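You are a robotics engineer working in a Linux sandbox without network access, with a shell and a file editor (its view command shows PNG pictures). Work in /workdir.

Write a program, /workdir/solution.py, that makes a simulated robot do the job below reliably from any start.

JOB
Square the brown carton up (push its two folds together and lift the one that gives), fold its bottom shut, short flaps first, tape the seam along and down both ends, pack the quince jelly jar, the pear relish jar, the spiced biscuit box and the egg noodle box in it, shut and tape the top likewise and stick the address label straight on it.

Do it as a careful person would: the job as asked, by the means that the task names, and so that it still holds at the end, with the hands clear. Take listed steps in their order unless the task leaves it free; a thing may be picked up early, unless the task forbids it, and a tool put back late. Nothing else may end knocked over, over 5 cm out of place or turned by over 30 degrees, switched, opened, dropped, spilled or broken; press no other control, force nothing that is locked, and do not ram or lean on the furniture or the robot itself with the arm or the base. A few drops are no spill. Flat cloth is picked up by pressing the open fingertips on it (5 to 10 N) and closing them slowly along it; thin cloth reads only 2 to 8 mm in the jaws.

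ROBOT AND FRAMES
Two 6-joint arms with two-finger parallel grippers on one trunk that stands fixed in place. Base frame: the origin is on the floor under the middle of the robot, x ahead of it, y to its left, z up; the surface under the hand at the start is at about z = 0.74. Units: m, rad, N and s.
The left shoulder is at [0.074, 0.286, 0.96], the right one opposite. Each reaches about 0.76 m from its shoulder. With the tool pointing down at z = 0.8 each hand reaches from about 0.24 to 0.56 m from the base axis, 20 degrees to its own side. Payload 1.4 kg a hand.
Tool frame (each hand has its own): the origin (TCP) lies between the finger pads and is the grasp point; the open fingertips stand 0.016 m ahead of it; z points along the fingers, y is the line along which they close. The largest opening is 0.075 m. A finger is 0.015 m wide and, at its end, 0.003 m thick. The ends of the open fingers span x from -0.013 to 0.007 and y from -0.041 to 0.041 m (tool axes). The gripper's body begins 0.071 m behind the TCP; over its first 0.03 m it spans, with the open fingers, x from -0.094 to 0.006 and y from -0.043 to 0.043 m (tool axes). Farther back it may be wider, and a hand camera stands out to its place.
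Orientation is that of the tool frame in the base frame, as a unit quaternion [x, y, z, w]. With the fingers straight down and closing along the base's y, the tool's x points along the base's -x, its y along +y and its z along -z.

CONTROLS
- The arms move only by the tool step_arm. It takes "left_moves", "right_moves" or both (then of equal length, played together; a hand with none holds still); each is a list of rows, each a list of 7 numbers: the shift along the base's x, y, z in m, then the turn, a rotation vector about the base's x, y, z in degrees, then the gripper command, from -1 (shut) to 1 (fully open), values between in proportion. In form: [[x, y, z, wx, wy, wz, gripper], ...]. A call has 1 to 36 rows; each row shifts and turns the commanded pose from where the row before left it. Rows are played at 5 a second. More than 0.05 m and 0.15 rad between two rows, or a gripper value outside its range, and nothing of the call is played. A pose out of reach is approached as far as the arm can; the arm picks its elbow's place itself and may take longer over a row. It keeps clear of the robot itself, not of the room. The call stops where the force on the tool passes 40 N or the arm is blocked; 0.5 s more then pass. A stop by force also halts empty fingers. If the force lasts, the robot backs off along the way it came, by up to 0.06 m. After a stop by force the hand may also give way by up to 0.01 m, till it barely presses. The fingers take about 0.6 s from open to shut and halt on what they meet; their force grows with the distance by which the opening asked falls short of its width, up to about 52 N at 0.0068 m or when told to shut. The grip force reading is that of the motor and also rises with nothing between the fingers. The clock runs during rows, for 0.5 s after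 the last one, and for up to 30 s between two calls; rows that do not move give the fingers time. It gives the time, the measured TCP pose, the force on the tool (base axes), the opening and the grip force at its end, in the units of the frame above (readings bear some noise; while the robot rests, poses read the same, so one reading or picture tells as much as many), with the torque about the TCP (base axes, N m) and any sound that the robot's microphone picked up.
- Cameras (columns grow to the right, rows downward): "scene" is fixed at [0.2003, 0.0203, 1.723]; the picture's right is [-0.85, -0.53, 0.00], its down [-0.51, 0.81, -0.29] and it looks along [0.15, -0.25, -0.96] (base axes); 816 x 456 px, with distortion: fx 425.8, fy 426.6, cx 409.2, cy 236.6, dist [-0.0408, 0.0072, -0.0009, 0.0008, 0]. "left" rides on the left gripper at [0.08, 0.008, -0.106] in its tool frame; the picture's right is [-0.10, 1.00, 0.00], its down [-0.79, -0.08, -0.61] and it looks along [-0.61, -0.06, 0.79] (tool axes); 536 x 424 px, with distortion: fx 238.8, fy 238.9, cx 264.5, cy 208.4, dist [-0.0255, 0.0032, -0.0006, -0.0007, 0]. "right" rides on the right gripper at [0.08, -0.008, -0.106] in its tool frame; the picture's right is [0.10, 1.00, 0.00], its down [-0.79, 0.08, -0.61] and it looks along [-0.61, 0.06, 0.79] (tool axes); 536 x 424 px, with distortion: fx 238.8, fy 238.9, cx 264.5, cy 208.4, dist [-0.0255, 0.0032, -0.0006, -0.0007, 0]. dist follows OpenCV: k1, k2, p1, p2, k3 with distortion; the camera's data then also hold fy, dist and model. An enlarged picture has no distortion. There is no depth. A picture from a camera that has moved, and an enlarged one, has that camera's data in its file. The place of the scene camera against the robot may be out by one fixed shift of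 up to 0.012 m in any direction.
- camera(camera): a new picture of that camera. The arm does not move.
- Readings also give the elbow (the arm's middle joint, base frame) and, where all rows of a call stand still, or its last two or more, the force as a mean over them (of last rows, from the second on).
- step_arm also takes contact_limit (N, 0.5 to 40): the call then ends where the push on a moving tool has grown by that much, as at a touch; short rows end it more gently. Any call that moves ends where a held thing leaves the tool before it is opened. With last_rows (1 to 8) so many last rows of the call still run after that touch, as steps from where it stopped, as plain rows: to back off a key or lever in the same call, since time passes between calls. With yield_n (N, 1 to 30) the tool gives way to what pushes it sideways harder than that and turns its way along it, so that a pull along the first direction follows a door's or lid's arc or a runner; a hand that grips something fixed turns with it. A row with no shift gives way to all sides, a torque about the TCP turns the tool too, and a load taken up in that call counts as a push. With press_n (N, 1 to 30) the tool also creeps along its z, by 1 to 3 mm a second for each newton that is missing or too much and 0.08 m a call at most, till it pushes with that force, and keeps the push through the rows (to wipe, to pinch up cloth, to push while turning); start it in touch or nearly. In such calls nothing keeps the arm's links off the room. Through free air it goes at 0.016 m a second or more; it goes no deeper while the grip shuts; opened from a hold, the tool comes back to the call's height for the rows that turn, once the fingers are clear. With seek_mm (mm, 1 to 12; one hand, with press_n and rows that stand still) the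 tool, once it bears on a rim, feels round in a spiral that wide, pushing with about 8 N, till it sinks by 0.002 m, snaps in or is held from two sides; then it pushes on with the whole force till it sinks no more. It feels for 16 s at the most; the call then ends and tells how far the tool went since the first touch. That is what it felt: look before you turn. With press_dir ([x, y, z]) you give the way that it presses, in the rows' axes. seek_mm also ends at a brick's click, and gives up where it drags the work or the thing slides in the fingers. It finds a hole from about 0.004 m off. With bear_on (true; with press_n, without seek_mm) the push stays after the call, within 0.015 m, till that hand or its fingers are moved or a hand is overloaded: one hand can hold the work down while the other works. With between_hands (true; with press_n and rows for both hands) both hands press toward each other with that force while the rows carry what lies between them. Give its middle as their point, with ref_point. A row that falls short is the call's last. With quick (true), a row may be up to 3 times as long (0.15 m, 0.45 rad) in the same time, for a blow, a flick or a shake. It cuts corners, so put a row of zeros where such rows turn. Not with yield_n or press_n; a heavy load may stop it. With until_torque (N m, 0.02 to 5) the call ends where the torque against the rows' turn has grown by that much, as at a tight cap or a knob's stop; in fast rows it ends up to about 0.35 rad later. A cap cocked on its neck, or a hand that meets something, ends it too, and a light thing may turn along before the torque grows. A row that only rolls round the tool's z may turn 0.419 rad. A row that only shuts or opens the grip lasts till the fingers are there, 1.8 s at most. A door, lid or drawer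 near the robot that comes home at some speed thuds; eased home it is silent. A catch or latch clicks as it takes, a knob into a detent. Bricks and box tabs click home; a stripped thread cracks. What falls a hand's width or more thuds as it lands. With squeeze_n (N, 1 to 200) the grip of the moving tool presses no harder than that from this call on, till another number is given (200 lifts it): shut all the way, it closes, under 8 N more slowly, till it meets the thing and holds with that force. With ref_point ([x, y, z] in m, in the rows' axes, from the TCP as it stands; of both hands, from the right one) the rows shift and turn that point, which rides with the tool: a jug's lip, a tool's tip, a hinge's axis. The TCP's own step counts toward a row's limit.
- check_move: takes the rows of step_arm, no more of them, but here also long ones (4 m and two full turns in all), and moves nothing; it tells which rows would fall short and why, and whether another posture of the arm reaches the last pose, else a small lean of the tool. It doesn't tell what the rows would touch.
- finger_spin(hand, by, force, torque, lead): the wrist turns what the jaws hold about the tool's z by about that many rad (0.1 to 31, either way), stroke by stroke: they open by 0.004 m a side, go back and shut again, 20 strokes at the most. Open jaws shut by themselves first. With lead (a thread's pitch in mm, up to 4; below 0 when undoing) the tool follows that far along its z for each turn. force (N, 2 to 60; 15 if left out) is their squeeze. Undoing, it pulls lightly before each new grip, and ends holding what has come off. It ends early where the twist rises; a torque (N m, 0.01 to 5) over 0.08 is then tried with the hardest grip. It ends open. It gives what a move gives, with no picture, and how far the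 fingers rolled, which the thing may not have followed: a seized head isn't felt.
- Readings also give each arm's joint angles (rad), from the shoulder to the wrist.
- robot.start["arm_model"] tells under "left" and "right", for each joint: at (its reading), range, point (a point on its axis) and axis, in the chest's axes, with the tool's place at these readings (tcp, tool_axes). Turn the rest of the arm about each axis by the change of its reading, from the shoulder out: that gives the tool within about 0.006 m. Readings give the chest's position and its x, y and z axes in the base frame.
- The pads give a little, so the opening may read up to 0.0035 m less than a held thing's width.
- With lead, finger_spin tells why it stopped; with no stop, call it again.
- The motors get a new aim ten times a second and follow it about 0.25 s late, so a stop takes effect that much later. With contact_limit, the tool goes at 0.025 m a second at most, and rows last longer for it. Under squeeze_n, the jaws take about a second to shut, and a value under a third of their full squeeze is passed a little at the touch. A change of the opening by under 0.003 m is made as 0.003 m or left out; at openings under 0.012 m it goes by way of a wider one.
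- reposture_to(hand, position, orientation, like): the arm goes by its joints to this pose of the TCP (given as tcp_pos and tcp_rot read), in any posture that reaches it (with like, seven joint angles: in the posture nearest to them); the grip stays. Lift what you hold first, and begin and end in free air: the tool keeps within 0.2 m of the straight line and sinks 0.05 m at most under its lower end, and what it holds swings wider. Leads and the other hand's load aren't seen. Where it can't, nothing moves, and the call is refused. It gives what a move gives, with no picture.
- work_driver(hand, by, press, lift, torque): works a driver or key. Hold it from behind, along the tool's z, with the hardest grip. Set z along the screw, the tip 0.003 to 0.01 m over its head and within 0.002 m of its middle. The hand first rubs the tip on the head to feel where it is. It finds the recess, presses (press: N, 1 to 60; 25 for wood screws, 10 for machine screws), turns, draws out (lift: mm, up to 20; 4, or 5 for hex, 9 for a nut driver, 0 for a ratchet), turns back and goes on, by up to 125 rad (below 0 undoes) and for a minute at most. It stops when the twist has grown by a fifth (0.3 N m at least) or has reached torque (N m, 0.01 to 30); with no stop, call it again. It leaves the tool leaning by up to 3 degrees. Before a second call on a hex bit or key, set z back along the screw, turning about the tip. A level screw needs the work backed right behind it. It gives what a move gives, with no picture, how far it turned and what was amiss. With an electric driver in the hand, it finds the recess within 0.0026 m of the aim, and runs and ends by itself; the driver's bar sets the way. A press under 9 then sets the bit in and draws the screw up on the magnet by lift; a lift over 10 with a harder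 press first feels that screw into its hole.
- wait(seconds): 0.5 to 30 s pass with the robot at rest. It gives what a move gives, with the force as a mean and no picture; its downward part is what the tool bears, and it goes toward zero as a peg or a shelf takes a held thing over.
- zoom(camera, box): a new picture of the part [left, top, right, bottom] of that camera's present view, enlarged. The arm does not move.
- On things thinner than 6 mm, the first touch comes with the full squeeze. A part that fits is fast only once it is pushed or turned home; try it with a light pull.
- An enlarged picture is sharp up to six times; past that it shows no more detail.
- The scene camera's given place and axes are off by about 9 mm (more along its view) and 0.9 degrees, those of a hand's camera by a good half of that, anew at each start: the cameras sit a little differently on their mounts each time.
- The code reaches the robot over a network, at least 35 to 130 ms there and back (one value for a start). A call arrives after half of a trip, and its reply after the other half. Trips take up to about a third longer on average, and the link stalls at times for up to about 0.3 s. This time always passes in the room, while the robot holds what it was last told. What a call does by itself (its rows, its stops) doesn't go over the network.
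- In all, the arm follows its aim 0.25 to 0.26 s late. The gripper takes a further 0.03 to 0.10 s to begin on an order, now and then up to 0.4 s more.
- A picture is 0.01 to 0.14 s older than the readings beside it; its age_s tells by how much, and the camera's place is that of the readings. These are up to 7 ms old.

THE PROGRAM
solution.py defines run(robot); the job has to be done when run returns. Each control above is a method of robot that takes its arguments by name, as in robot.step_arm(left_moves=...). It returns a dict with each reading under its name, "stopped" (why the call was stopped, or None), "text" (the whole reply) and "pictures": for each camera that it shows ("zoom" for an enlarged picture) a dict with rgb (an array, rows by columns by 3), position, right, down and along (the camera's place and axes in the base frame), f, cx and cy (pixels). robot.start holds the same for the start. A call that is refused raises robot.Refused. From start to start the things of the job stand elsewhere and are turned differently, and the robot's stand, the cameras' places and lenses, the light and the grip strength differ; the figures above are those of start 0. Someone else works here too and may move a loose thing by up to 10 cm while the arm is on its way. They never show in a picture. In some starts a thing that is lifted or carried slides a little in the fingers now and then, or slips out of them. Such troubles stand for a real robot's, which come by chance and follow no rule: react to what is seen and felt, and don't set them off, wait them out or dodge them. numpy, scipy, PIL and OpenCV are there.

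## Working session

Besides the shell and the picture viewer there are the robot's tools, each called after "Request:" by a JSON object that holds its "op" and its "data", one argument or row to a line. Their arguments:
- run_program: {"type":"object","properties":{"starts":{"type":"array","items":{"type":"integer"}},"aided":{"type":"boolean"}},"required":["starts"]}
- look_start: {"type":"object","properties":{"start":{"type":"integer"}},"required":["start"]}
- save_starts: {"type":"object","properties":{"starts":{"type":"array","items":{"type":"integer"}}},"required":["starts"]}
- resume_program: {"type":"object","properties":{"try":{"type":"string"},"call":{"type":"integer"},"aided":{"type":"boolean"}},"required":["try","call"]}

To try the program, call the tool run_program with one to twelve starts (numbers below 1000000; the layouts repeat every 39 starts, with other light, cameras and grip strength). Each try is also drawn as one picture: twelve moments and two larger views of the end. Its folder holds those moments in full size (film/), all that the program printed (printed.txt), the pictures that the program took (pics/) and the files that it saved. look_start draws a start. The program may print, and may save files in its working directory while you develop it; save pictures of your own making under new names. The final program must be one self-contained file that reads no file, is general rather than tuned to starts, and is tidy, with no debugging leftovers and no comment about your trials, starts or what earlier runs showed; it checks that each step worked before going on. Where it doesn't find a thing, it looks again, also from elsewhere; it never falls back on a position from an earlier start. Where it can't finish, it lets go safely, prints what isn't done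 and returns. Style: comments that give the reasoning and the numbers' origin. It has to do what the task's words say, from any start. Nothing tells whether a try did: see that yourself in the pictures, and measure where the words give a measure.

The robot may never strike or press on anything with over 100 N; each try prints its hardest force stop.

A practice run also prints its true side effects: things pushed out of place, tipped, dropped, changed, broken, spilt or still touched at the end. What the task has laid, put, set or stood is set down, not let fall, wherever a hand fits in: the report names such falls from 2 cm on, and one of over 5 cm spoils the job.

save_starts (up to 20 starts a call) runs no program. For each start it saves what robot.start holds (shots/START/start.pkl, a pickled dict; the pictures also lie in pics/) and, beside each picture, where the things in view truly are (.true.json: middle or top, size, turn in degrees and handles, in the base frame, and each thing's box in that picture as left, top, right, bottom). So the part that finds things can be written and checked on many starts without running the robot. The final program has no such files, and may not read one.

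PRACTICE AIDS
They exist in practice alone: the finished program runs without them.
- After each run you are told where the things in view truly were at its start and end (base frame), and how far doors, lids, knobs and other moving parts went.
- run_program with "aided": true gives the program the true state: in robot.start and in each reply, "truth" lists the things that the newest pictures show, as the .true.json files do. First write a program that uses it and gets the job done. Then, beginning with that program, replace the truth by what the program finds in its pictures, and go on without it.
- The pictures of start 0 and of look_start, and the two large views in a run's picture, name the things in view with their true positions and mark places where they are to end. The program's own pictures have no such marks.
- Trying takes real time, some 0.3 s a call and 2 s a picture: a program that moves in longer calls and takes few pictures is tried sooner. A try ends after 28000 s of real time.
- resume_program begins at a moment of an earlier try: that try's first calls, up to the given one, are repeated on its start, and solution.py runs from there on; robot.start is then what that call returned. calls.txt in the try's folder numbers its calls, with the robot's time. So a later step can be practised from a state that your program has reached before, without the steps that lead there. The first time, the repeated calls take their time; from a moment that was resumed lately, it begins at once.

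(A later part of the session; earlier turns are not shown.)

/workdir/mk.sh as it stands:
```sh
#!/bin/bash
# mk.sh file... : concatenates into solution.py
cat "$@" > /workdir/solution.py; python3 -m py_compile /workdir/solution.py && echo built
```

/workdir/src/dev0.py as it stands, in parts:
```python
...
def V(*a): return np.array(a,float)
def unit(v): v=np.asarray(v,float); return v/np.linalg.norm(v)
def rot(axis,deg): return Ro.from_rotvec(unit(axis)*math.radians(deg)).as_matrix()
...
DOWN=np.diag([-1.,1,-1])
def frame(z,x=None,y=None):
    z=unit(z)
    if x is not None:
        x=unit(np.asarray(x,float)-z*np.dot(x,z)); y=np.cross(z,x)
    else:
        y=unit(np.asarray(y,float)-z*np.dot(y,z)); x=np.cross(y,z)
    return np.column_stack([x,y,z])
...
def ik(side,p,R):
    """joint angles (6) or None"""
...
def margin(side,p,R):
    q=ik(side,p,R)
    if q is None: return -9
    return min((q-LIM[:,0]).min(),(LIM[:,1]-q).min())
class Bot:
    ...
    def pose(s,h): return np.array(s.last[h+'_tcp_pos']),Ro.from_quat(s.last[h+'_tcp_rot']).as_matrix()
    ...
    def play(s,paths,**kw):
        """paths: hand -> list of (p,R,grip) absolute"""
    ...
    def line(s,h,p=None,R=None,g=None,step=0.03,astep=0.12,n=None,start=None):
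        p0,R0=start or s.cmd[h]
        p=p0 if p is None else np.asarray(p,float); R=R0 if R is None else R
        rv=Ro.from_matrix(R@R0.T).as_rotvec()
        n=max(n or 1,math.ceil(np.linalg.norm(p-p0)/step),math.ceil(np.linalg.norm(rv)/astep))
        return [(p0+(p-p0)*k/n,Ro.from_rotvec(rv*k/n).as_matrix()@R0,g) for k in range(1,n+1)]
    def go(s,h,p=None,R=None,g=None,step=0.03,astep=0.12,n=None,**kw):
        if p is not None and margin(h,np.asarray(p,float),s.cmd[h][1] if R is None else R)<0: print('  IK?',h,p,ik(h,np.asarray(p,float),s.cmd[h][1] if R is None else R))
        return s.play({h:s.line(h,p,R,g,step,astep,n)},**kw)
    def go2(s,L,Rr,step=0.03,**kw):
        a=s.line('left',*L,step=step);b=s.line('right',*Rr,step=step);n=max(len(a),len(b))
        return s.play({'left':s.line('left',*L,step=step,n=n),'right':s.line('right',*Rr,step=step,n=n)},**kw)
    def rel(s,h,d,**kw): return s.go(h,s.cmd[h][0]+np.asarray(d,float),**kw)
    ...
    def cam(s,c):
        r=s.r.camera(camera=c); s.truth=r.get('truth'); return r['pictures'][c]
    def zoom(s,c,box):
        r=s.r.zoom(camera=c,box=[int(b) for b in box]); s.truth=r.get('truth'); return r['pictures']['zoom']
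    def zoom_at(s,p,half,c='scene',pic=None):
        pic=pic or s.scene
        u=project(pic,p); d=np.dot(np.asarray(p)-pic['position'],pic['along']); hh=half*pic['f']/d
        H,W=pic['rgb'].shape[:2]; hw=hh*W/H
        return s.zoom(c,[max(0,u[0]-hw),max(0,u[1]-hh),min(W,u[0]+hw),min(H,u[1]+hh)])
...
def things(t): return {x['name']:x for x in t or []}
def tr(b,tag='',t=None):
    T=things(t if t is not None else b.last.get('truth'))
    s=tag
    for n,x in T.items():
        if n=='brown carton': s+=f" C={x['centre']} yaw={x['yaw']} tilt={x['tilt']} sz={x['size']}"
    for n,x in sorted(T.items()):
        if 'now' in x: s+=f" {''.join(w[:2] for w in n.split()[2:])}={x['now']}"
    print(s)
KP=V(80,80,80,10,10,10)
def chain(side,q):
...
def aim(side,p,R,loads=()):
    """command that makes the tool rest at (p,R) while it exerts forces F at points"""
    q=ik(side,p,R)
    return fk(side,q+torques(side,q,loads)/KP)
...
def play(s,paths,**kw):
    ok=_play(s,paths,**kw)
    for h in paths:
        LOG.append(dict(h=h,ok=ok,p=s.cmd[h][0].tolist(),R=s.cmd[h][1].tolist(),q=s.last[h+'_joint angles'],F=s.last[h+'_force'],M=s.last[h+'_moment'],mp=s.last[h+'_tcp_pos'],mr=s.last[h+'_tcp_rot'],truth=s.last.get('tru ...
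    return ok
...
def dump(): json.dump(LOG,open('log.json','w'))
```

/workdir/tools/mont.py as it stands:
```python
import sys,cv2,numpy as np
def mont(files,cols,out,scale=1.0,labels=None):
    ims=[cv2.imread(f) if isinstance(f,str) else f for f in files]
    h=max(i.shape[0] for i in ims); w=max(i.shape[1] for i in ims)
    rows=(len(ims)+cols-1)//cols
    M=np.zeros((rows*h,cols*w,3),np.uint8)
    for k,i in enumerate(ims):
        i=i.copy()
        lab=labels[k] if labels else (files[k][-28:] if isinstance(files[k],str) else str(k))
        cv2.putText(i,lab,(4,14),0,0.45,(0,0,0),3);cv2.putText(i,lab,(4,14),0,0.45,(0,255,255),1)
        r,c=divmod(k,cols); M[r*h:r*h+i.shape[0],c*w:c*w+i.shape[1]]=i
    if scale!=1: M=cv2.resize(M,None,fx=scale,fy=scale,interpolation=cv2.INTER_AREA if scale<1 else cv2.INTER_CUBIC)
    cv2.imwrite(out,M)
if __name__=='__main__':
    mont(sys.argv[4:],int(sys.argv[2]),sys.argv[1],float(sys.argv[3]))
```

View /workdir/view/a.jpg

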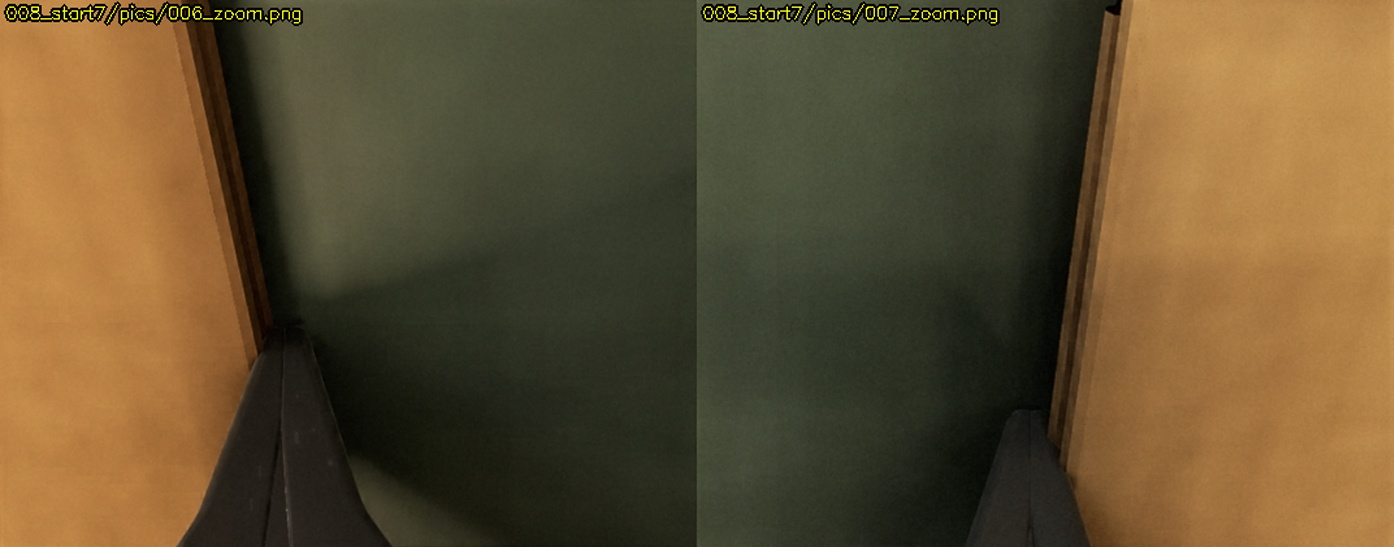

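```bash
cd /workdir; cat >> src/dev0.py <<'E'
def ang(b):
    for n,x in things(b.last['truth']).items():
        if n.endswith('left wall') or n.endswith('right wall'): return x['now']
        if n.endswith('back wall'): return 180-x['now']
TIP=V(-0.003,0,0.016)
def tipof(b,h):
    p,R=b.pose(h); return p+R@TIP
E
cat > exp/e2.py <<'E'
def run(robot):
    b=Bot(robot); b.scene=robot.start['pictures']['scene']
    c=V(0.419,-0.125,0.74); yaw=-85
    e=rot(Z,yaw)@X; t=np.cross(Z,e)
    Lf=c-0.097*e; Rf=c+0.232*e
    tip=TIP
    def both(pl,fl,pr,fr,step=0.015):
        b.go2((*aim('left',pl-RL@tip,RL,[(pl,fl)]),-1),(*aim('right',pr-RR@tip,RR,[(pr,fr)]),-1),step=step)
    first=True
    for tl,tr_,hl,hr in ((28,30,0,0),(28,30,0,0.006),(28,30,0.003,0.009),(28,30,0.003,0.004),(28,30,0.0,0.011)):
        RL=frame(-Z+math.tan(math.radians(tl))*e,x=-t)
        RR=frame(-Z-math.tan(math.radians(tr_))*e,x=-t)
        if first: b.go2((Lf-0.008*e+0.15*Z-RL@tip,RL,-1),(Rf+0.008*e+0.15*Z-RR@tip,RR,-1))
        first=False
        both(Lf-0.008*e+0.02*Z,0*Z,Rf+0.008*e+0.02*Z,0*Z,0.03)
        both(Lf-0.008*e,-3*Z,Rf+0.008*e,-3*Z)
        zl,zr=tipof(b,'left')[2],tipof(b,'right')[2]
        dl=dr=0
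        for i in range(4):
            both(Lf+(-0.008+0.002*i)*e+(zl-0.74+hl+dl)*Z,0*Z,Rf+(0.008-0.002*i)*e+(zr-0.74+hr+dr)*Z,0*Z)
            dl+=0.8*(zl+hl-tipof(b,'left')[2]);dr+=0.8*(zr+hr-tipof(b,'right')[2])
        print('VAR',hl,hr,'got',tipof(b,'left')[2]-zl,tipof(b,'right')[2]-zr)
        for F in (4,10,16,21,26):
            both(Lf+(zl-0.74+hl+dl)*Z,F*e-(2*Z if hl==0 else 0*Z),Rf+(zr-0.74+hr+dr)*Z,-F*e)
            if F==10:
                b.zoom('left',[220,140,310,211]);b.zoom('right',[220,140,310,211])
            if ang(b)>2.5: break
        print(F,tipof(b,'left'),tipof(b,'right'));tr(b)
        if ang(b)>2.5: break
        both(Lf+hl*Z,0*e,Rf+hr*Z,0*e,0.03)
        T=things(b.last['truth'])
        if 'brown carton' in T:
            c=V(*T['brown carton']['centre'][:2],0.74); e=rot(Z,T['brown carton']['yaw'])@X; t=np.cross(Z,e); Lf=c-0.097*e; Rf=c+0.232*e
    b.zoom_at(c+0.06*e,0.2)
    dump()
E
./mk.sh src/dev0.py exp/e2.py
```

```text
built
```

Request:
{"op": "run_program", "data": {
  "starts": [7],
  "aided": true
}}

```text
start 7: the program ran to its end; ended at 25 s after 28 calls; force stops 0; side effects: parcel right is still touched; parcel back is still touched; picture: runs/009_start7/film.png
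truly, at the start (base frame, m): brown carton middle [0.419, -0.125, 0.742], turned -85.0 degrees; quince jelly jar middle [0.312, 0.181, 0.782], turned -88.0 degrees; brown carton inside top [0.375, -0.129, 0.811], turned -85.0 degrees; pear relish jar middle [0.315, 0.085, 0.782], turned -88.0 degrees; spiced biscuit box middle [0.396, 0.188, 0.776], turned -88.0 degrees; egg noodle box middle [0.4, 0.078, 0.781], turned -88.0 degrees; address label middle [0.518, 0.14, 0.823], turned -88.0 degrees; brown carton left bottom flap middle [0.336, -0.105, 0.748], turned to 0.0 degrees (shut 90.0, open 0.0); brown carton front bottom flap middle [0.335, -0.133, 0.742], turned to 0.0 degrees (shut 90.0, open 0.0); brown carton left wall middle [0.417, -0.098, 0.748], turned to 2.0 degrees (shut 90.0, open 0.0); parts board middle [0.443, 0.137, 0.744], turned -88.0 degrees; brown carton back bottom flap middle [0.348, -0.268, 0.75], turned to 0.0 degrees (shut 90.0, open 0.0); label feeder middle [0.544, 0.141, 0.785], turned -88.0 degrees; brown carton back wall middle [0.432, -0.259, 0.75], turned to 178.0 degrees (shut 90.0, open 0.0); brown carton left top flap middle [0.498, -0.09, 0.748], turned to 0.0 degrees (shut 90.0, open 0.0); brown carton front top flap middle [0.504, -0.117, 0.742], turned to 0.0 degrees (shut 90.0, open 0.0)
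truly, at the end (base frame, m): brown carton middle [0.412, -0.063, 0.742], turned -88.0 degrees; quince jelly jar middle [0.312, 0.182, 0.782], turned -88.0 degrees; brown carton inside top [0.367, -0.064, 0.811], turned -88.0 degrees; pear relish jar middle [0.315, 0.086, 0.782], turned -88.0 degrees; spiced biscuit box middle [0.397, 0.194, 0.776], turned -86.0 degrees; egg noodle box middle [0.394, 0.124, 0.781], turned -79.0 degrees; address label middle [0.517, 0.141, 0.823], turned -89.0 degrees; brown carton left wall middle [0.411, -0.035, 0.751], turned to 4.3 degrees (shut 90.0, open 0.0); brown carton right wall middle [0.417, -0.226, 0.747], turned to 4.3 degrees (shut 90.0, open 0.0); brown carton left bottom flap middle [0.33, -0.038, 0.751], turned to 0.0 degrees (shut 90.0, open 0.0); brown carton left top flap middle [0.492, -0.033, 0.751], turned to 0.0 degrees (shut 90.0, open 0.0); brown carton back wall middle [0.416, -0.198, 0.756], turned to 175.7 degrees (shut 90.0, open 0.0); brown carton right bottom flap middle [0.336, -0.228, 0.747], turned to -0.0 degrees (shut 90.0, open 0.0); brown carton front bottom flap middle [0.327, -0.066, 0.742], turned to 0.0 degrees (shut 90.0, open 0.0); brown carton front top flap middle [0.497, -0.06, 0.742], turned to 0.2 degrees (shut 90.0, open 0.0); brown carton back bottom flap middle [0.331, -0.2, 0.756], turned to 0.0 degrees (shut 90.0, open 0.0)
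truly, parts that move: brown carton left bottom flap turns from 90 (shut) to 0 (open) degrees: 0 at the start, 0 to 0 on the way, 0 at the end; brown carton front bottom flap turns from 90 (shut) to 0 (open) degrees: 0 at the start, 0 to 0 on the way, 0 at the end; brown carton left wall turns from 90 (shut) to 0 (open) degrees: 2 at the start, 2 to 4.3 on the way, 4.3 at the end; brown carton back bottom flap turns from 90 (shut) to 0 (open) degrees: 0 at the start, 0 to 0 on the way, 0 at the end; brown carton back wall turns from 90 (shut) to 0 (open) degrees: 178 at the start, 175.7 to 178 on the way, 175.7 at the end; brown carton left top flap turns from 90 (shut) to 0 (open) degrees: 0 at the start, 0 to 0 on the way, 0 at the end; brown carton front top flap turns from 90 (shut) to 0 (open) degrees: 0 at the start, 0 to 0.2 on the way, 0.2 at the end; brown carton back top flap turns from 90 (shut) to 0 (open) degrees: 0 at the start, 0 to 0 on the way, 0 at the end
VAR 0 0 got 0.00252579981639256 0.0008094399857945245
26 [ 0.4144 -0.1419  0.8277] [ 0.4085 -0.2413  0.7928]
 C=[0.414, -0.073, 0.742] yaw=-87.0 tilt=0 sz=[0.19, 0.101, 0.004] babofl=0.0 batofl=0.0 bawa=178.0 frbofl=-0.0 frtofl=-0.0 lebofl=0.0 letofl=0.0 lewa=2.0 riwa=2.0
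VAR 0 0.006 got 0.001852687303037004 0.005611010393169136
21 [ 0.4144 -0.0647  0.8002] [ 0.4134 -0.2877  0.7563]
 C=[0.412, -0.063, 0.742] yaw=-88.0 tilt=0 sz=[0.19, 0.101, 0.004] babofl=0.0 batofl=0.0 bawa=175.7 frbofl=0.0 frtofl=0.2 lebofl=0.0 letofl=0.0 lewa=4.3 riwa=4.3
```

```bash
cd /workdir; R=$(ls -d runs/* | tail -1); python3 tools/mont.py view/a.jpg 4 0.45 $(ls $R/pics/*.png | grep -v 000_ )
```

```text
(no output)
```

View /workdir/view/a.jpg

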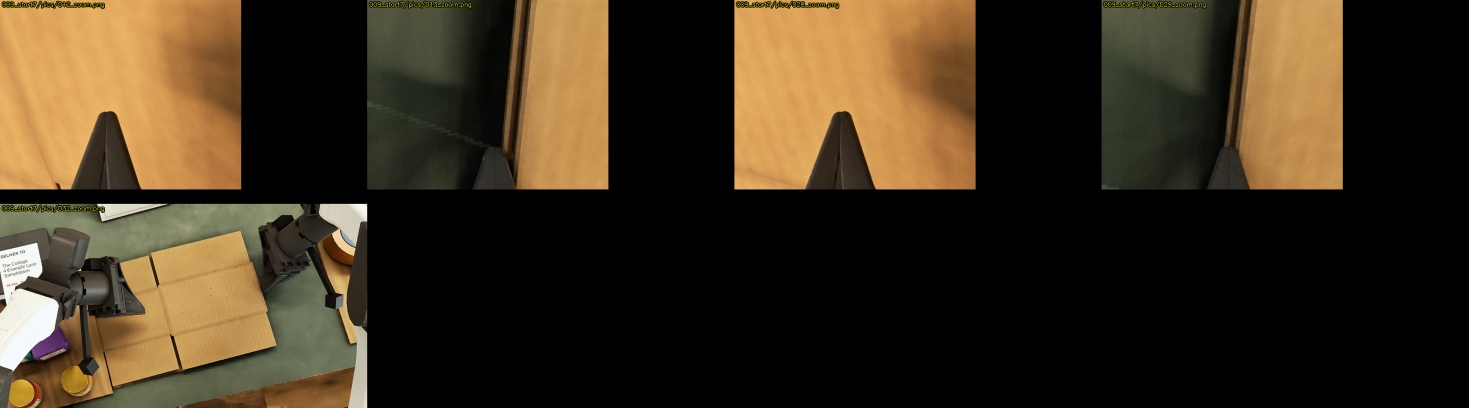

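```bash
cd /workdir; tail -5 runs/009_start7/calls.txt; cat >> src/dev0.py <<'E'
def restore(b,logfile):
    L=json.load(open(logfile))
    for l in L: b.cmd[l['h']]=(np.array(l['p']),np.array(l['R']))
def push(b,h):
    """force the tool exerts, from the joints' lag"""
    q=np.delete(np.array(b.last[h+'_joint angles']),2); tau=(ik(h,*b.cmd[h])-q)*KP
    P,A,p,R=chain(h,q); J=np.cross(A,p+R@TIP-P); w=1/V(1,1,1,.1,.1,.1)
    return np.linalg.lstsq(J*w[:,None],tau*w,rcond=None)[0]
E
cat > exp/e3.py <<'E'
def run(robot):
    import os; print(os.getcwd(),os.listdir('/workdir')[:3])
    b=Bot(robot); restore(b,'/workdir/runs/009_start7/log.json'); b.scene=b.cam('scene')
    c=V(0.412,-0.063,0.74); yaw=-88
    e=rot(Z,yaw)@X; t=np.cross(Z,e)
    Lf=c-0.097*e
    RR=frame(-Z-math.tan(math.radians(30))*e,x=-t)
    p0=tipof(b,'right'); print(p0,push(b,'right'))
    b.go('left',V(0.35,0.15,0.95),DOWN)
    hinge=p0-0.135*(e*math.cos(math.radians(4.3))+Z*math.sin(math.radians(4.3)))
    for a,F in ((6,16),(9,12),(13,8),(18,5),(25,3),(35,2),(45,2),(55,2),(65,2),(75,2),(85,2),(95,2)):
        pr=hinge+0.135*(e*math.cos(math.radians(a))+Z*math.sin(math.radians(a)))
        RR=frame(-Z-math.tan(math.radians(30+a*0.3))*e,x=-t)
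        b.go('right',*aim('right',pr-RR@TIP,RR,[(pr,-F*unit(pr-Lf))]),step=0.015)
        print(a,F,pr,tipof(b,'right'),np.round(push(b,'right'),1));tr(b)
        if a in(25,65,95): b.zoom_at(c+0.06*e,0.2)
    b.rel('right',0.06*e+0.05*Z); tr(b)
    for i in range(3):
        b.last=robot.wait(seconds=2); tr(b)
    b.zoom_at(c+0.06*e,0.2)
    dump()
E
./mk.sh src/dev0.py exp/e3.py
```

```text
24 23.1 s zoom
25 23.1 s zoom
26 24.2 s step_arm
27 25.4 s step_arm
28 25.4 s zoom
built
```

Request:
{"op": "resume_program", "data": {
  "try": "runs/009_start7",
  "call": 27,
  "aided": true
}}

```text
start 7: the program ran to its end; ended at 49 s after 22 calls; force stops 1, the hardest at 40 N; side effects: none; picture: runs/010_start7/film.png
truly, at the start (base frame, m): brown carton middle [0.419, -0.125, 0.742], turned -85.0 degrees; quince jelly jar middle [0.312, 0.181, 0.782], turned -88.0 degrees; brown carton inside top [0.375, -0.129, 0.811], turned -85.0 degrees; pear relish jar middle [0.315, 0.085, 0.782], turned -88.0 degrees; spiced biscuit box middle [0.396, 0.188, 0.776], turned -88.0 degrees; egg noodle box middle [0.4, 0.078, 0.781], turned -88.0 degrees; address label middle [0.518, 0.14, 0.823], turned -88.0 degrees; brown carton left bottom flap middle [0.336, -0.105, 0.748], turned to 0.0 degrees (shut 90.0, open 0.0); brown carton front bottom flap middle [0.335, -0.133, 0.742], turned to 0.0 degrees (shut 90.0, open 0.0); brown carton left wall middle [0.417, -0.098, 0.748], turned to 2.0 degrees (shut 90.0, open 0.0); parts board middle [0.443, 0.137, 0.744], turned -88.0 degrees; brown carton back bottom flap middle [0.348, -0.268, 0.75], turned to 0.0 degrees (shut 90.0, open 0.0); label feeder middle [0.544, 0.141, 0.785], turned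 -88.0 degrees; brown carton back wall middle [0.432, -0.259, 0.75], turned to 178.0 degrees (shut 90.0, open 0.0); brown carton left top flap middle [0.498, -0.09, 0.748], turned to 0.0 degrees (shut 90.0, open 0.0); brown carton front top flap middle [0.504, -0.117, 0.742], turned to 0.0 degrees (shut 90.0, open 0.0)
truly, at the end (base frame, m): brown carton middle [0.412, -0.065, 0.742], turned -88.0 degrees; quince jelly jar middle [0.312, 0.184, 0.782], turned -88.0 degrees; brown carton inside top [0.367, -0.066, 0.811], turned -88.0 degrees; pear relish jar middle [0.315, 0.088, 0.782], turned -88.0 degrees; spiced biscuit box middle [0.397, 0.195, 0.776], turned -86.0 degrees; egg noodle box middle [0.394, 0.125, 0.781], turned -80.0 degrees; address label middle [0.517, 0.143, 0.823], turned -89.0 degrees; brown carton back wall middle [0.414, -0.161, 0.84], turned to 135.6 degrees (shut 90.0, open 0.0); brown carton back bottom flap middle [0.329, -0.164, 0.84], turned to 0.1 degrees (shut 90.0, open 0.0); brown carton back top flap middle [0.499, -0.159, 0.84], turned to 0.1 degrees (shut 90.0, open 0.0); brown carton right wall middle [0.415, -0.209, 0.79], turned to 44.4 degrees (shut 90.0, open 0.0); brown carton right bottom flap middle [0.334, -0.212, 0.789], turned to -0.0 degrees (shut 90.0, open 0.0); brown carton right top flap middle [0.497, -0.207, 0.789], turned to -0.0 degrees (shut 90.0, open 0.0); parts board middle [0.443, 0.14, 0.744], turned -88.0 degrees; brown carton left bottom flap middle [0.329, -0.019, 0.792], turned to 0.0 degrees (shut 90.0, open 0.0); brown carton left wall middle [0.41, -0.017, 0.792], turned to 44.4 degrees (shut 90.0, open 0.0)
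truly, parts that move: brown carton left bottom flap turns from 90 (shut) to 0 (open) degrees: 0 at the start, 0 to 0 on the way, 0 at the end; brown carton front bottom flap turns from 90 (shut) to 0 (open) degrees: 0 at the start, 0 to 0.6 on the way, 0.6 at the end; brown carton left wall turns from 90 (shut) to 0 (open) degrees: 2 at the start, 2 to 101.2 on the way, 44.4 at the end; brown carton back bottom flap turns from 90 (shut) to 0 (open) degrees: 0 at the start, 0 to 0.1 on the way, 0.1 at the end; brown carton back wall turns from 90 (shut) to 0 (open) degrees: 178 at the start, 78.8 to 178 on the way, 135.6 at the end; brown carton left top flap turns from 90 (shut) to 0 (open) degrees: 0 at the start, 0 to 0 on the way, 0 at the end; brown carton front top flap turns from 90 (shut) to 0 (open) degrees: 0 at the start, 0 to 0.2 on the way, 0.2 at the end; brown carton back top flap turns from 90 (shut) to 0 (open) degrees: 0 at the start, 0 to 0.1 on the way, 0.1 at the end
25 3 [ 0.413  -0.2753  0.8031] [ 0.4133 -0.2882  0.7906] [0.3 4.8 2.7]
 C=[0.411, -0.062, 0.752] yaw=-88.0 tilt=6 sz=[0.19, 0.101, 0.004] babofl=0.0 batofl=0.0 bawa=175.8 frbofl=0.0 frtofl=0.2
35 2 [ 0.4126 -0.2635  0.8235] [ 0.4134 -0.2846  0.8093] [0.4 6.  1.8]
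 C=[0.411, -0.061, 0.757] yaw=-88.0 tilt=9 sz=[0.19, 0.101, 0.004] babofl=0.0 batofl=0.0 bawa=175.8 frbofl=0.0 lebofl=0.0
45 2 [ 0.4121 -0.2484  0.8416] [ 0.4133 -0.28    0.8253] [ 1.   9.  -0.1]
 C=[0.411, -0.061, 0.762] yaw=-88.0 tilt=12 sz=[0.19, 0.101, 0.004] babofl=0.0 batofl=0.0 bawa=175.8 frbofl=0.0 lebofl=0.0
55 2 [ 0.4114 -0.2304  0.8567] [ 0.4131 -0.2757  0.8362] [ 1.5 12.9 -1.6]
 C=[0.411, -0.06, 0.765] yaw=-88.0 tilt=14 sz=[0.19, 0.101, 0.004] babofl=0.0 batofl=0.0 bawa=175.8 frbofl=0.0 lebofl=0.0
  STOP stopped in row 2 (right hand): the force on the tool passed its limit at 40 N (the readings are from after the stop); the commanded pose is now the measured one
65 2 [ 0.4107 -0.21    0.8684] [ 0.4118 -0.2484  0.8501] [ 0.  -0.   0.1]
 C=[0.411, -0.063, 0.744] yaw=-88.0 tilt=1 sz=[0.19, 0.101, 0.004] babofl=0.0 batofl=0.0 bawa=132.8 frbofl=0.6 frtofl=0.2 lebofl=0.0 lewa=47.2
75 2 [ 0.41   -0.1879  0.8765] [ 0.4105 -0.182   0.8822] [-0.3 -0.3 -1.9]
 C=[0.412, -0.065, 0.742] yaw=-88.0 tilt=0 sz=[0.19, 0.101, 0.004] babofl=0.0 batofl=0.0 bawa=99.4 frbofl=0.6 lebofl=0.0 lewa=80.6 ribofl=-0.0 ritofl=0.0 riwa=80.6
85 2 [ 0.4092 -0.1648  0.8806] [ 0.4095 -0.1575  0.885 ] [-0.2 -1.4 -1.6]
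 C=[0.412, -0.065, 0.742] yaw=-88.0 tilt=0 sz=[0.19, 0.101, 0.004] babofl=0.0 batofl=0.0 bawa=88.6 frbofl=0.6 lebofl=0.0 lewa=91.4 ribofl=-0.0 ritofl=0.0 riwa=91.4
95 2 [ 0.4083 -0.1413  0.8806] [ 0.4093 -0.1349  0.8836] [-0.4 -1.4 -1.3]
 C=[0.412, -0.066, 0.742] yaw=-88.0 tilt=0 sz=[0.19, 0.101, 0.004] babofl=0.0 batofl=0.0 bawa=78.8 frbofl=0.6 lebofl=0.0 lewa=101.2 ribofl=-0.0 ritofl=0.0 riwa=101.2
 C=[0.412, -0.065, 0.742] yaw=-88.0 tilt=0 sz=[0.19, 0.101, 0.004] babofl=0.1 batofl=0.1 bawa=135.6 lebofl=0.0 lewa=44.5 ribofl=-0.0 ritofl=-0.0 riwa=44.5
 C=[0.412, -0.065, 0.742] yaw=-88.0 tilt=0 sz=[0.19, 0.101, 0.004] babofl=0.1 batofl=0.1 bawa=135.6 lebofl=0.0 lewa=44.4 ribofl=-0.0 ritofl=-0.0 riwa=44.4
 C=[0.412, -0.065, 0.742] yaw=-88.0 tilt=0 sz=[0.19, 0.101, 0.004] babofl=0.1 batofl=0.1 bawa=135.6 lebofl=0.0 lewa=44.4 ribofl=-0.0 ritofl=-0.0 riwa=44.4
 C=[0.412, -0.065, 0.742] yaw=-88.0 tilt=0 sz=[0.19, 0.101, 0.004] babofl=0.1 batofl=0.1 bawa=135.6 lebofl=0.0 lewa=44.4 ribofl=-0.0 ritofl=-0.0 riwa=44.4
```

```bash
cd /workdir; R=$(ls -d runs/* | tail -1); head -12 $R/printed.txt | cut -c1-170; python3 tools/mont.py view/a.jpg 2 0.6 $(ls $R/pics/*zoom.png | tail -4)
```

```text
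/workdir/runs/010_start7 ['src', 'shots', 'solution.py']
[ 0.4134 -0.2875  0.7562] [ 0.1553 17.8675  0.5056]
6 16 [ 0.4134 -0.2872  0.7602] [ 0.4128 -0.2875  0.7565] [ 0.1 15.1 -0. ]
 C=[0.411, -0.062, 0.742] yaw=-88.0 tilt=0 sz=[0.19, 0.101, 0.004] babofl=0.0 batofl=0.0 bawa=175.8 frbofl=0.0 frtofl=0.2
9 12 [ 0.4134 -0.2863  0.7672] [ 0.4131 -0.2887  0.7605] [-0.1 11.2  1.2]
 C=[0.411, -0.062, 0.743] yaw=-88.0 tilt=1 sz=[0.19, 0.101, 0.004] babofl=0.0 batofl=0.0 bawa=175.8 frbofl=0.0 frtofl=0.2
13 8 [ 0.4133 -0.2845  0.7765] [ 0.4132 -0.2892  0.7661] [0.2 7.7 2.4]
 C=[0.411, -0.062, 0.745] yaw=-88.0 tilt=2 sz=[0.19, 0.101, 0.004] babofl=0.0 batofl=0.0 bawa=175.8 frbofl=0.0 frtofl=0.2
18 5 [ 0.4132 -0.2813  0.7878] [ 0.413  -0.2891  0.7783] [0.5 6.  2.1]
 C=[0.411, -0.062, 0.748] yaw=-88.0 tilt=4 sz=[0.19, 0.101, 0.004] babofl=0.0 batofl=0.0 bawa=175.8 frbofl=0.0 frtofl=0.2
25 3 [ 0.413  -0.2753  0.8031] [ 0.4133 -0.2882  0.7906] [0.3 4.8 2.7]
 C=[0.411, -0.062, 0.752] yaw=-88.0 tilt=6 sz=[0.19, 0.101, 0.004] babofl=0.0 batofl=0.0 bawa=175.8 frbofl=0.0 frtofl=0.2
```

View /workdir/view/a.jpg

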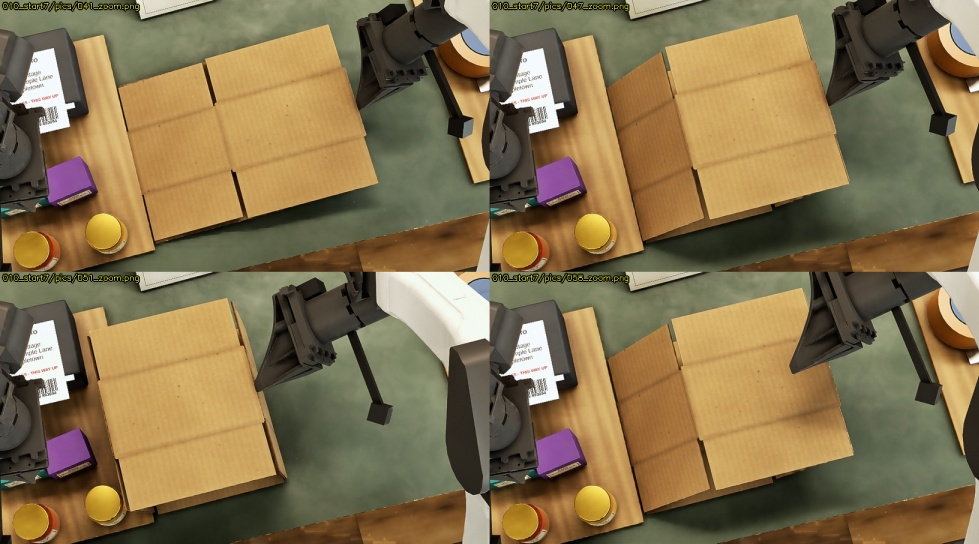

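```bash
cd /workdir; tail -2 runs/010_start7/calls.txt; cat >> src/dev0.py <<'E'
def tipgo(b,h,p,R,F=None,g=None,step=0.03,**kw):
    p=np.asarray(p,float)
    if margin(h,p-R@TIP,R)<0: print('  IK!',h,p,ik(h,p-R@TIP,R))
    if F is None: return b.go(h,p-R@TIP,R,g,step=step,**kw)
    return b.go(h,*aim(h,p-R@TIP,R,[(p,np.asarray(F,float))]),g,step=step,**kw)
def carton(b):
    T=things(b.last['truth'])
    x=T.get('brown carton')
    if x: return V(*x['centre']),rot(Z,x['yaw'])@X
def arc(e,a): return e*math.cos(math.radians(a))+Z*math.sin(math.radians(a))
E
cat > exp/e4.py <<'E'
def run(robot):
    b=Bot(robot); b.scene=b.cam('scene')
    c=V(0.412,-0.065,0.74); e=rot(Z,-88)@X; t=np.cross(Z,e)
    RR=frame(-Z-math.tan(math.radians(40))*e,x=-t)
    tipgo(b,'right',c+0.25*e+0.2*Z,RR)
    RL=frame(-Z+1.0*t+0.5*e,y=Z)
    if margin('left',c-0.105*t+0.02*Z,RL)<margin('left',c-0.105*t+0.02*Z,RL@rot(Z,180)): RL=RL@rot(Z,180)
    print(RL)
    pin=c-0.103*t+0.04*e+0.003*Z
    tipgo(b,'left',pin-0.06*t+0.15*Z,RL,g=-1)
    tipgo(b,'left',pin-0.04*t+0.03*Z,RL)
    tipgo(b,'left',pin+0.02*Z,RL)
    tipgo(b,'left',pin,RL,-4*Z,step=0.01); tr(b,'pinned')
    b.cam('left')
    tipgo(b,'left',pin+0.11*e,RL,-4*Z+2*e,step=0.01); tr(b,'dragged')
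    tipgo(b,'left',pin+0.11*e,RL,-7*Z,step=0.01); tr(b,'dragged')
    b.zoom_at(c+0.06*e,0.2)
    for amax in (120,140,160):
        c,e=carton(b); c[2]=0.743; a0=ang(b); hinge=c+0.095*e
        tipgo(b,'right',hinge+0.2*arc(e,a0-25),RR)
        tipgo(b,'right',hinge+0.122*arc(e,a0-15),RR)
        path=[]
        for a in np.arange(a0-15,amax+1,6):
            path.append((hinge+0.122*arc(e,a)-RR@TIP,RR,None))
        b.play({'right':path}); tr(b,f'at {amax}'); print(push(b,'right'))
        b.zoom_at(c+0.06*e,0.2)
        b.play({'right':path[::-2]}); tr(b,'back')
        tipgo(b,'right',hinge+0.2*arc(e,a0-25),RR); tr(b,'free')
    dump()
E
./mk.sh src/dev0.py exp/e4.py
```

```text
48 48.8 s wait
49 48.9 s zoom
built
```

Request:
{"op": "resume_program", "data": {
  "try": "runs/010_start7",
  "call": 48,
  "aided": true
}}

```text
start 7: the program ran to its end; ended at 78 s after 28 calls; force stops 1, the hardest at 40 N; side effects: none; picture: runs/011_start7/film.png
truly, at the start (base frame, m): brown carton middle [0.419, -0.125, 0.742], turned -85.0 degrees; quince jelly jar middle [0.312, 0.181, 0.782], turned -88.0 degrees; brown carton inside top [0.375, -0.129, 0.811], turned -85.0 degrees; pear relish jar middle [0.315, 0.085, 0.782], turned -88.0 degrees; spiced biscuit box middle [0.396, 0.188, 0.776], turned -88.0 degrees; egg noodle box middle [0.4, 0.078, 0.781], turned -88.0 degrees; address label middle [0.518, 0.14, 0.823], turned -88.0 degrees; brown carton left bottom flap middle [0.336, -0.105, 0.748], turned to 0.0 degrees (shut 90.0, open 0.0); brown carton front bottom flap middle [0.335, -0.133, 0.742], turned to 0.0 degrees (shut 90.0, open 0.0); brown carton left wall middle [0.417, -0.098, 0.748], turned to 2.0 degrees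 (shut 90.0, open 0.0); parts board middle [0.443, 0.137, 0.744], turned -88.0 degrees; brown carton back bottom flap middle [0.348, -0.268, 0.75], turned to 0.0 degrees (shut 90.0, open 0.0); label feeder middle [0.544, 0.141, 0.785], turned -88.0 degrees; brown carton back wall middle [0.432, -0.259, 0.75], turned to 178.0 degrees (shut 90.0, open 0.0); brown carton left top flap middle [0.498, -0.09, 0.748], turned to 0.0 degrees (shut 90.0, open 0.0); brown carton front top flap middle [0.504, -0.117, 0.742], turned to 0.0 degrees (shut 90.0, open 0.0)
truly, at the end (base frame, m): brown carton middle [0.412, -0.065, 0.742], turned -88.0 degrees; quince jelly jar middle [0.312, 0.184, 0.782], turned -88.0 degrees; brown carton inside top [0.367, -0.066, 0.811], turned -88.0 degrees; pear relish jar middle [0.315, 0.088, 0.782], turned -88.0 degrees; spiced biscuit box middle [0.397, 0.195, 0.776], turned -86.0 degrees; egg noodle box middle [0.394, 0.125, 0.781], turned -80.0 degrees; address label middle [0.517, 0.143, 0.823], turned -89.0 degrees; brown carton back bottom flap middle [0.329, -0.164, 0.84], turned to 0.1 degrees (shut 90.0, open 0.0); brown carton right bottom flap middle [0.334, -0.212, 0.789], turned to -0.0 degrees (shut 90.0, open 0.0); brown carton back wall middle [0.414, -0.161, 0.84], turned to 135.6 degrees (shut 90.0, open 0.0); brown carton right wall middle [0.415, -0.209, 0.79], turned to 44.4 degrees (shut 90.0, open 0.0); brown carton front bottom flap middle [0.326, -0.067, 0.742], turned to 0.5 degrees (shut 90.0, open 0.0); brown carton left bottom flap middle [0.329, -0.019, 0.792], turned to 0.0 degrees (shut 90.0, open 0.0); brown carton right top flap middle [0.497, -0.207, 0.789], turned to -0.0 degrees (shut 90.0, open 0.0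); blue tape gun middle [0.438, -0.506, 0.777], turned 1.0 degrees; brown carton back top flap middle [0.499, -0.159, 0.84], turned to 0.1 degrees (shut 90.0, open 0.0)
truly, parts that move: brown carton left bottom flap turns from 90 (shut) to 0 (open) degrees: 0 at the start, 0 to 0 on the way, 0 at the end; brown carton front bottom flap turns from 90 (shut) to 0 (open) degrees: 0 at the start, 0 to 0.6 on the way, 0.5 at the end; brown carton left wall turns from 90 (shut) to 0 (open) degrees: 2 at the start, 2 to 101.2 on the way, 44.4 at the end; brown carton back bottom flap turns from 90 (shut) to 0 (open) degrees: 0 at the start, 0 to 0.1 on the way, 0.1 at the end; brown carton back wall turns from 90 (shut) to 0 (open) degrees: 178 at the start, 78.8 to 178 on the way, 135.6 at the end; brown carton left top flap turns from 90 (shut) to 0 (open) degrees: 0 at the start, 0 to 0 on the way, 0 at the end; brown carton front top flap turns from 90 (shut) to 0 (open) degrees: 0 at the start, 0 to 0.2 on the way, 0.2 at the end; brown carton right wall turns from 90 (shut) to 0 (open) degrees: 4.3 at the start, 4.2 to 101.2 on the way, 44.4 at the end
  IK! right [ 0.4207 -0.3148  0.94  ] [-0.3113  0.7217  1.1181  1.5792  0.9215 -0.4402]
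  IK? right [ 0.4181 -0.3252  0.9523] [-0.3113  0.7217  1.1181  1.5792  0.9215 -0.4402]
[[ 0.4157  0.6063  0.6779]
 [ 0.9095 -0.2772 -0.3099]
 [ 0.      0.7454 -0.6667]]
pinned C=[0.412, -0.065, 0.742] yaw=-88.0 tilt=0 sz=[0.19, 0.101, 0.004] babofl=0.1 batofl=0.1 bawa=135.6 frbofl=0.5 lebofl=0.0 letofl=0.0 lewa=44.4 ribofl=-0.0 riwa=44.4
dragged C=[0.412, -0.065, 0.742] yaw=-88.0 tilt=0 sz=[0.19, 0.101, 0.004] babofl=0.1 batofl=0.1 bawa=135.6 frbofl=0.5 lebofl=0.0 lewa=44.4 ribofl=-0.0 riwa=44.4
dragged C=[0.412, -0.065, 0.742] yaw=-88.0 tilt=0 sz=[0.19, 0.101, 0.004] babofl=0.1 batofl=0.1 bawa=135.6 frbofl=0.5 lebofl=0.0 lewa=44.4 ribofl=-0.0 riwa=44.4
at 120 C=[0.412, -0.065, 0.742] yaw=-88.0 tilt=0 sz=[0.19, 0.101, 0.004] babofl=0.1 batofl=0.1 bawa=135.6 frbofl=0.5 lebofl=0.0 ribofl=-0.0 ritofl=-0.0 riwa=44.4
[ 10.4185  28.8432 -28.323 ]
back C=[0.412, -0.065, 0.742] yaw=-88.0 tilt=0 sz=[0.19, 0.101, 0.004] babofl=0.1 bawa=135.6 frbofl=0.5 lebofl=0.0 ribofl=-0.0 ritofl=-0.0 riwa=44.4
free C=[0.412, -0.065, 0.742] yaw=-88.0 tilt=0 sz=[0.19, 0.101, 0.004] babofl=0.1 bawa=135.6 frbofl=0.5 lebofl=0.0 ribofl=-0.0 ritofl=-0.0 riwa=44.4
at 140 C=[0.412, -0.065, 0.742] yaw=-88.0 tilt=0 sz=[0.19, 0.101, 0.004] babofl=0.1 batofl=0.1 bawa=135.6 frbofl=0.5 lebofl=0.0 ribofl=-0.0 ritofl=-0.0 riwa=44.4
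[ 13.0577  47.1134 -55.4929]
back C=[0.412, -0.065, 0.742] yaw=-88.0 tilt=0 sz=[0.19, 0.101, 0.004] babofl=0.1 bawa=135.6 frbofl=0.5 lebofl=0.0 ribofl=-0.0 ritofl=-0.0 riwa=44.4
free C=[0.412, -0.065, 0.742] yaw=-88.0 tilt=0 sz=[0.19, 0.101, 0.004] babofl=0.1 bawa=135.6 frbofl=0.5 lebofl=0.0 ribofl=-0.0 ritofl=-0.0 riwa=44.4
at 160 C=[0.412, -0.065, 0.742] yaw=-88.0 tilt=0 sz=[0.19, 0.101, 0.004] babofl=0.1 batofl=0.1 bawa=135.6 frbofl=0.5 lebofl=0.0 ribofl=-0.0 ritofl=-0.0 riwa=44.4
[ 16.1681  64.0468 -81.6616]
back C=[0.412, -0.065, 0.742] yaw=-88.0 tilt=0 sz=[0.19, 0.101, 0.004] babofl=0.1 batofl=0.1 bawa=135.6 frbofl=0.5 lebofl=0.0 ribofl=-0.0 ritofl=-0.0 riwa=44.4
free C=[0.412, -0.065, 0.742] yaw=-88.0 tilt=0 sz=[0.19, 0.101, 0.004] babofl=0.1 batofl=0.1 bawa=135.6 frbofl=0.5 lebofl=0.0 ribofl=-0.0 ritofl=-0.0 riwa=44.4
```

```bash
cd /workdir; R=$(ls -d runs/* | tail -1); python3 tools/mont.py view/a.jpg 3 0.55 $(ls $R/pics/*.png | tail -5)
```

```text
(no output)
```

View /workdir/view/a.jpg

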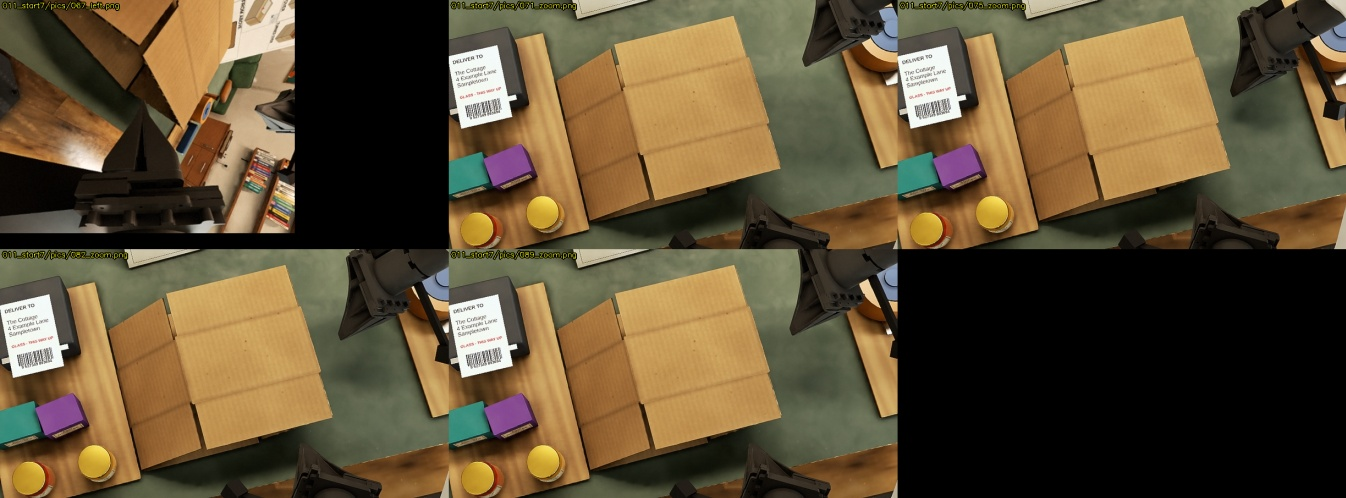

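```bash
cd /workdir; cat > exp/e5.py <<'E'
def run(robot):
    b=Bot(robot)
    b.go('left',V(0.3,0.45,0.96),DOWN)
    b.go('right',V(0.33,-0.25,0.9),DOWN)
    def chk(h,p,R):
        p0,R0=b.cmd[h]
        r=robot.check_move(**{h+'_moves':[[*map(float,p-p0),*map(float,np.degrees(Ro.from_matrix(R@R0.T).as_rotvec())),1.0]]})
        return r
    r=chk('right',V(0.25,-0.1,0.8),frame(V(1,0.3,-1),y=Y)); print(r)
    r=chk('right',V(0.35,-0.2,0.8),DOWN); print(r)
    r=chk('right',V(0.35,-0.2,1.1),DOWN); print(r)
    out=[]
    rng=np.random.default_rng(0)
    n=0
    while n<260:
        p=V(rng.uniform(0.16,0.42),rng.uniform(-0.45,0.15),rng.uniform(0.76,1.05))
        z=unit(V(rng.uniform(-0.2,2),rng.uniform(-1,1),-1))
        R=frame(z,y=Y)@rot(Z,rng.uniform(-100,100))
        if min(margin('right',pp,RR) for pp,RR,_ in b.line('right',p,R))<0.05: continue
        n+=1
        r=chk('right',p,R)
        out.append(dict(p=p.tolist(),R=R.tolist(),text=r['text']))
    json.dump(out,open('chk.json','w'))
    b.go('right',V(0.35,-0.2,1.1),DOWN); print(b.last['text'][-500:],b.last['stopped'])
E
./mk.sh src/dev0.py exp/e5.py
```

```text
built
```

Request:
{"op": "run_program", "data": {
  "starts": [2]
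}}

```text
start 2: the program ran to its end; ended at 31 s after 266 calls; force stops 0; side effects: none; picture: runs/012_start2/film.png
truly, at the start (base frame, m): brown carton middle [0.503, -0.266, 0.742], turned -90.0 degrees; quince jelly jar middle [0.413, 0.07, 0.782], turned -100.0 degrees; brown carton inside top [0.458, -0.266, 0.811], turned -90.0 degrees; pear relish jar middle [0.397, -0.025, 0.782], turned -100.0 degrees; spiced biscuit box middle [0.498, 0.06, 0.776], turned -100.0 degrees; egg noodle box middle [0.48, -0.049, 0.781], turned -100.0 degrees; address label middle [0.607, -0.012, 0.823], turned -100.0 degrees; brown carton left bottom flap middle [0.422, -0.238, 0.748], turned to 0.0 degrees (shut 90.0, open 0.0); brown carton front bottom flap middle [0.418, -0.266, 0.742], turned to 0.0 degrees (shut 90.0, open 0.0); brown carton back bottom flap middle [0.418, -0.401, 0.75], turned to 0.0 degrees (shut 90.0, open 0.0); brown carton left wall middle [0.503, -0.238, 0.748], turned to 2.0 degrees (shut 90.0, open 0.0); brown carton back wall middle [0.503, -0.401, 0.75], turned to 178.0 degrees (shut 90.0, open 0.0); brown carton left top flap middle [0.584, -0.238, 0.748], turned to 0.0 degrees (shut 90.0, open 0.0); brown carton front top flap middle [0.588, -0.266, 0.742], turned to 0.0 degrees (shut 90.0, open 0.0); brown carton back top flap middle [0.588, -0.401, 0.75], turned to 0.0 degrees (shut 90.0, open 0.0); parts board middle [0.534, 0.001, 0.744], turned -100.0 degrees
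truly, at the end (base frame, m): brown carton middle [0.503, -0.266, 0.742], turned -90.0 degrees; quince jelly jar middle [0.413, 0.07, 0.782], turned -100.0 degrees; brown carton inside top [0.458, -0.266, 0.811], turned -90.0 degrees; pear relish jar middle [0.397, -0.025, 0.782], turned -100.0 degrees; spiced biscuit box middle [0.498, 0.06, 0.776], turned -100.0 degrees; egg noodle box middle [0.48, -0.049, 0.781], turned -100.0 degrees; address label middle [0.607, -0.012, 0.823], turned -100.0 degrees; brown carton left bottom flap middle [0.422, -0.238, 0.748], turned to 0.0 degrees (shut 90.0, open 0.0); brown carton front bottom flap middle [0.418, -0.266, 0.742], turned to 0.0 degrees (shut 90.0, open 0.0); brown carton left wall middle [0.503, -0.238, 0.748], turned to 2.0 degrees (shut 90.0, open 0.0); brown carton back bottom flap middle [0.418, -0.401, 0.75], turned to 0.0 degrees (shut 90.0, open 0.0); brown carton back wall middle [0.503, -0.401, 0.75], turned to 178.0 degrees (shut 90.0, open 0.0); brown carton left top flap middle [0.584, -0.238, 0.748], turned to 0.0 degrees (shut 90.0, open 0.0); brown carton front top flap middle [0.588, -0.266, 0.742], turned to 0.0 degrees (shut 90.0, open 0.0); parts board middle [0.534, 0.001, 0.744], turned -100.0 degrees; brown carton back top flap middle [0.588, -0.401, 0.75], turned to 0.0 degrees (shut 90.0, open 0.0)
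truly, parts that move: brown carton left bottom flap turns from 90 (shut) to 0 (open) degrees: 0 at the start, 0 to 0 on the way, 0 at the end; brown carton front bottom flap turns from 90 (shut) to 0 (open) degrees: 0 at the start, 0 to 0 on the way, 0 at the end; brown carton back bottom flap turns from 90 (shut) to 0 (open) degrees: 0 at the start, 0 to 0 on the way, 0 at the end; brown carton left wall turns from 90 (shut) to 0 (open) degrees: 2 at the start, 2 to 2 on the way, 2 at the end; brown carton back wall turns from 90 (shut) to 0 (open) degrees: 178 at the start, 178 to 178 on the way, 178 at the end; brown carton left top flap turns from 90 (shut) to 0 (open) degrees: 0 at the start, 0 to 0 on the way, 0 at the end; brown carton front top flap turns from 90 (shut) to 0 (open) degrees: 0 at the start, 0 to 0 on the way, 0 at the end; brown carton back top flap turns from 90 (shut) to 0 (open) degrees: 0 at the start, 0 to 0 on the way, 0 at the end
{'stopped': None, 'text': "right hand would fall short: row 1 (row 1: the arm would meet the robot's body; short by 0.048 m and 0.209 rad; no clear posture reaches the last pose from here; it does with the tool turned by [-0.07, 0.506, 0.07] rad about the base axes)", 'right hand would fall short': "row 1 (row 1: the arm would meet the robot's body; short by 0.048 m and 0.209 rad; no clear posture reaches the last pose from here; it does with the tool turned by [-0.07, 0.506, 0.07] rad about the base axes)", 'pictures': {}}
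{'stopped': None, 'text': 'every row is in reach', 'every row is in reach': '', 'pictures': {}}
{'stopped': None, 'text': 'right hand would fall short: row 1 (row 1: joint 4 at its end (1 is at the shoulder); short by 0.077 m and 0.0 rad; no clear posture reaches the last pose from here; it does with the tool turned by [0.367, -0.367, 0.0] rad about the base axes)', 'right hand would fall short': 'row 1 (row 1: joint 4 at its end (1 is at the shoulder); short by 0.077 m and 0.0 rad; no clear posture reaches the last pose from here; it does with the tool turned by [0.367, -0.367, 0.0] rad about the base axes)', 'pictures': {}}
  IK? right [ 0.35 -0.2   1.1 ] [0.2909 0.4883 0.6992 1.954  1.5708 0.2909]
ght_moment: [0.01, 0.01, -0.01]
right_gripper_width: 0.0749
right_grasp_force: 0.1
right_joint angles: [0.232, 0.253, 0.0, 1.356, 1.527, 1.564, 0.229]
right_elbow: [0.144, -0.2798, 1.216]
right hand out of reach, approached as far as the arm can: row 5 (row 5: joint 4 at its end (1 is at the shoulder); short by 0.021 m and 0.0 rad)
right joints allow a turn about the tool's z of: [1.92, -2.443]
chest position: [0.0003, -0.0, 0.9599]
chest axes: [[1.0, 0.0, 0.0], [0.0, 1.0, 0.0], [0.0, 0.0, 1.0]] None
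```

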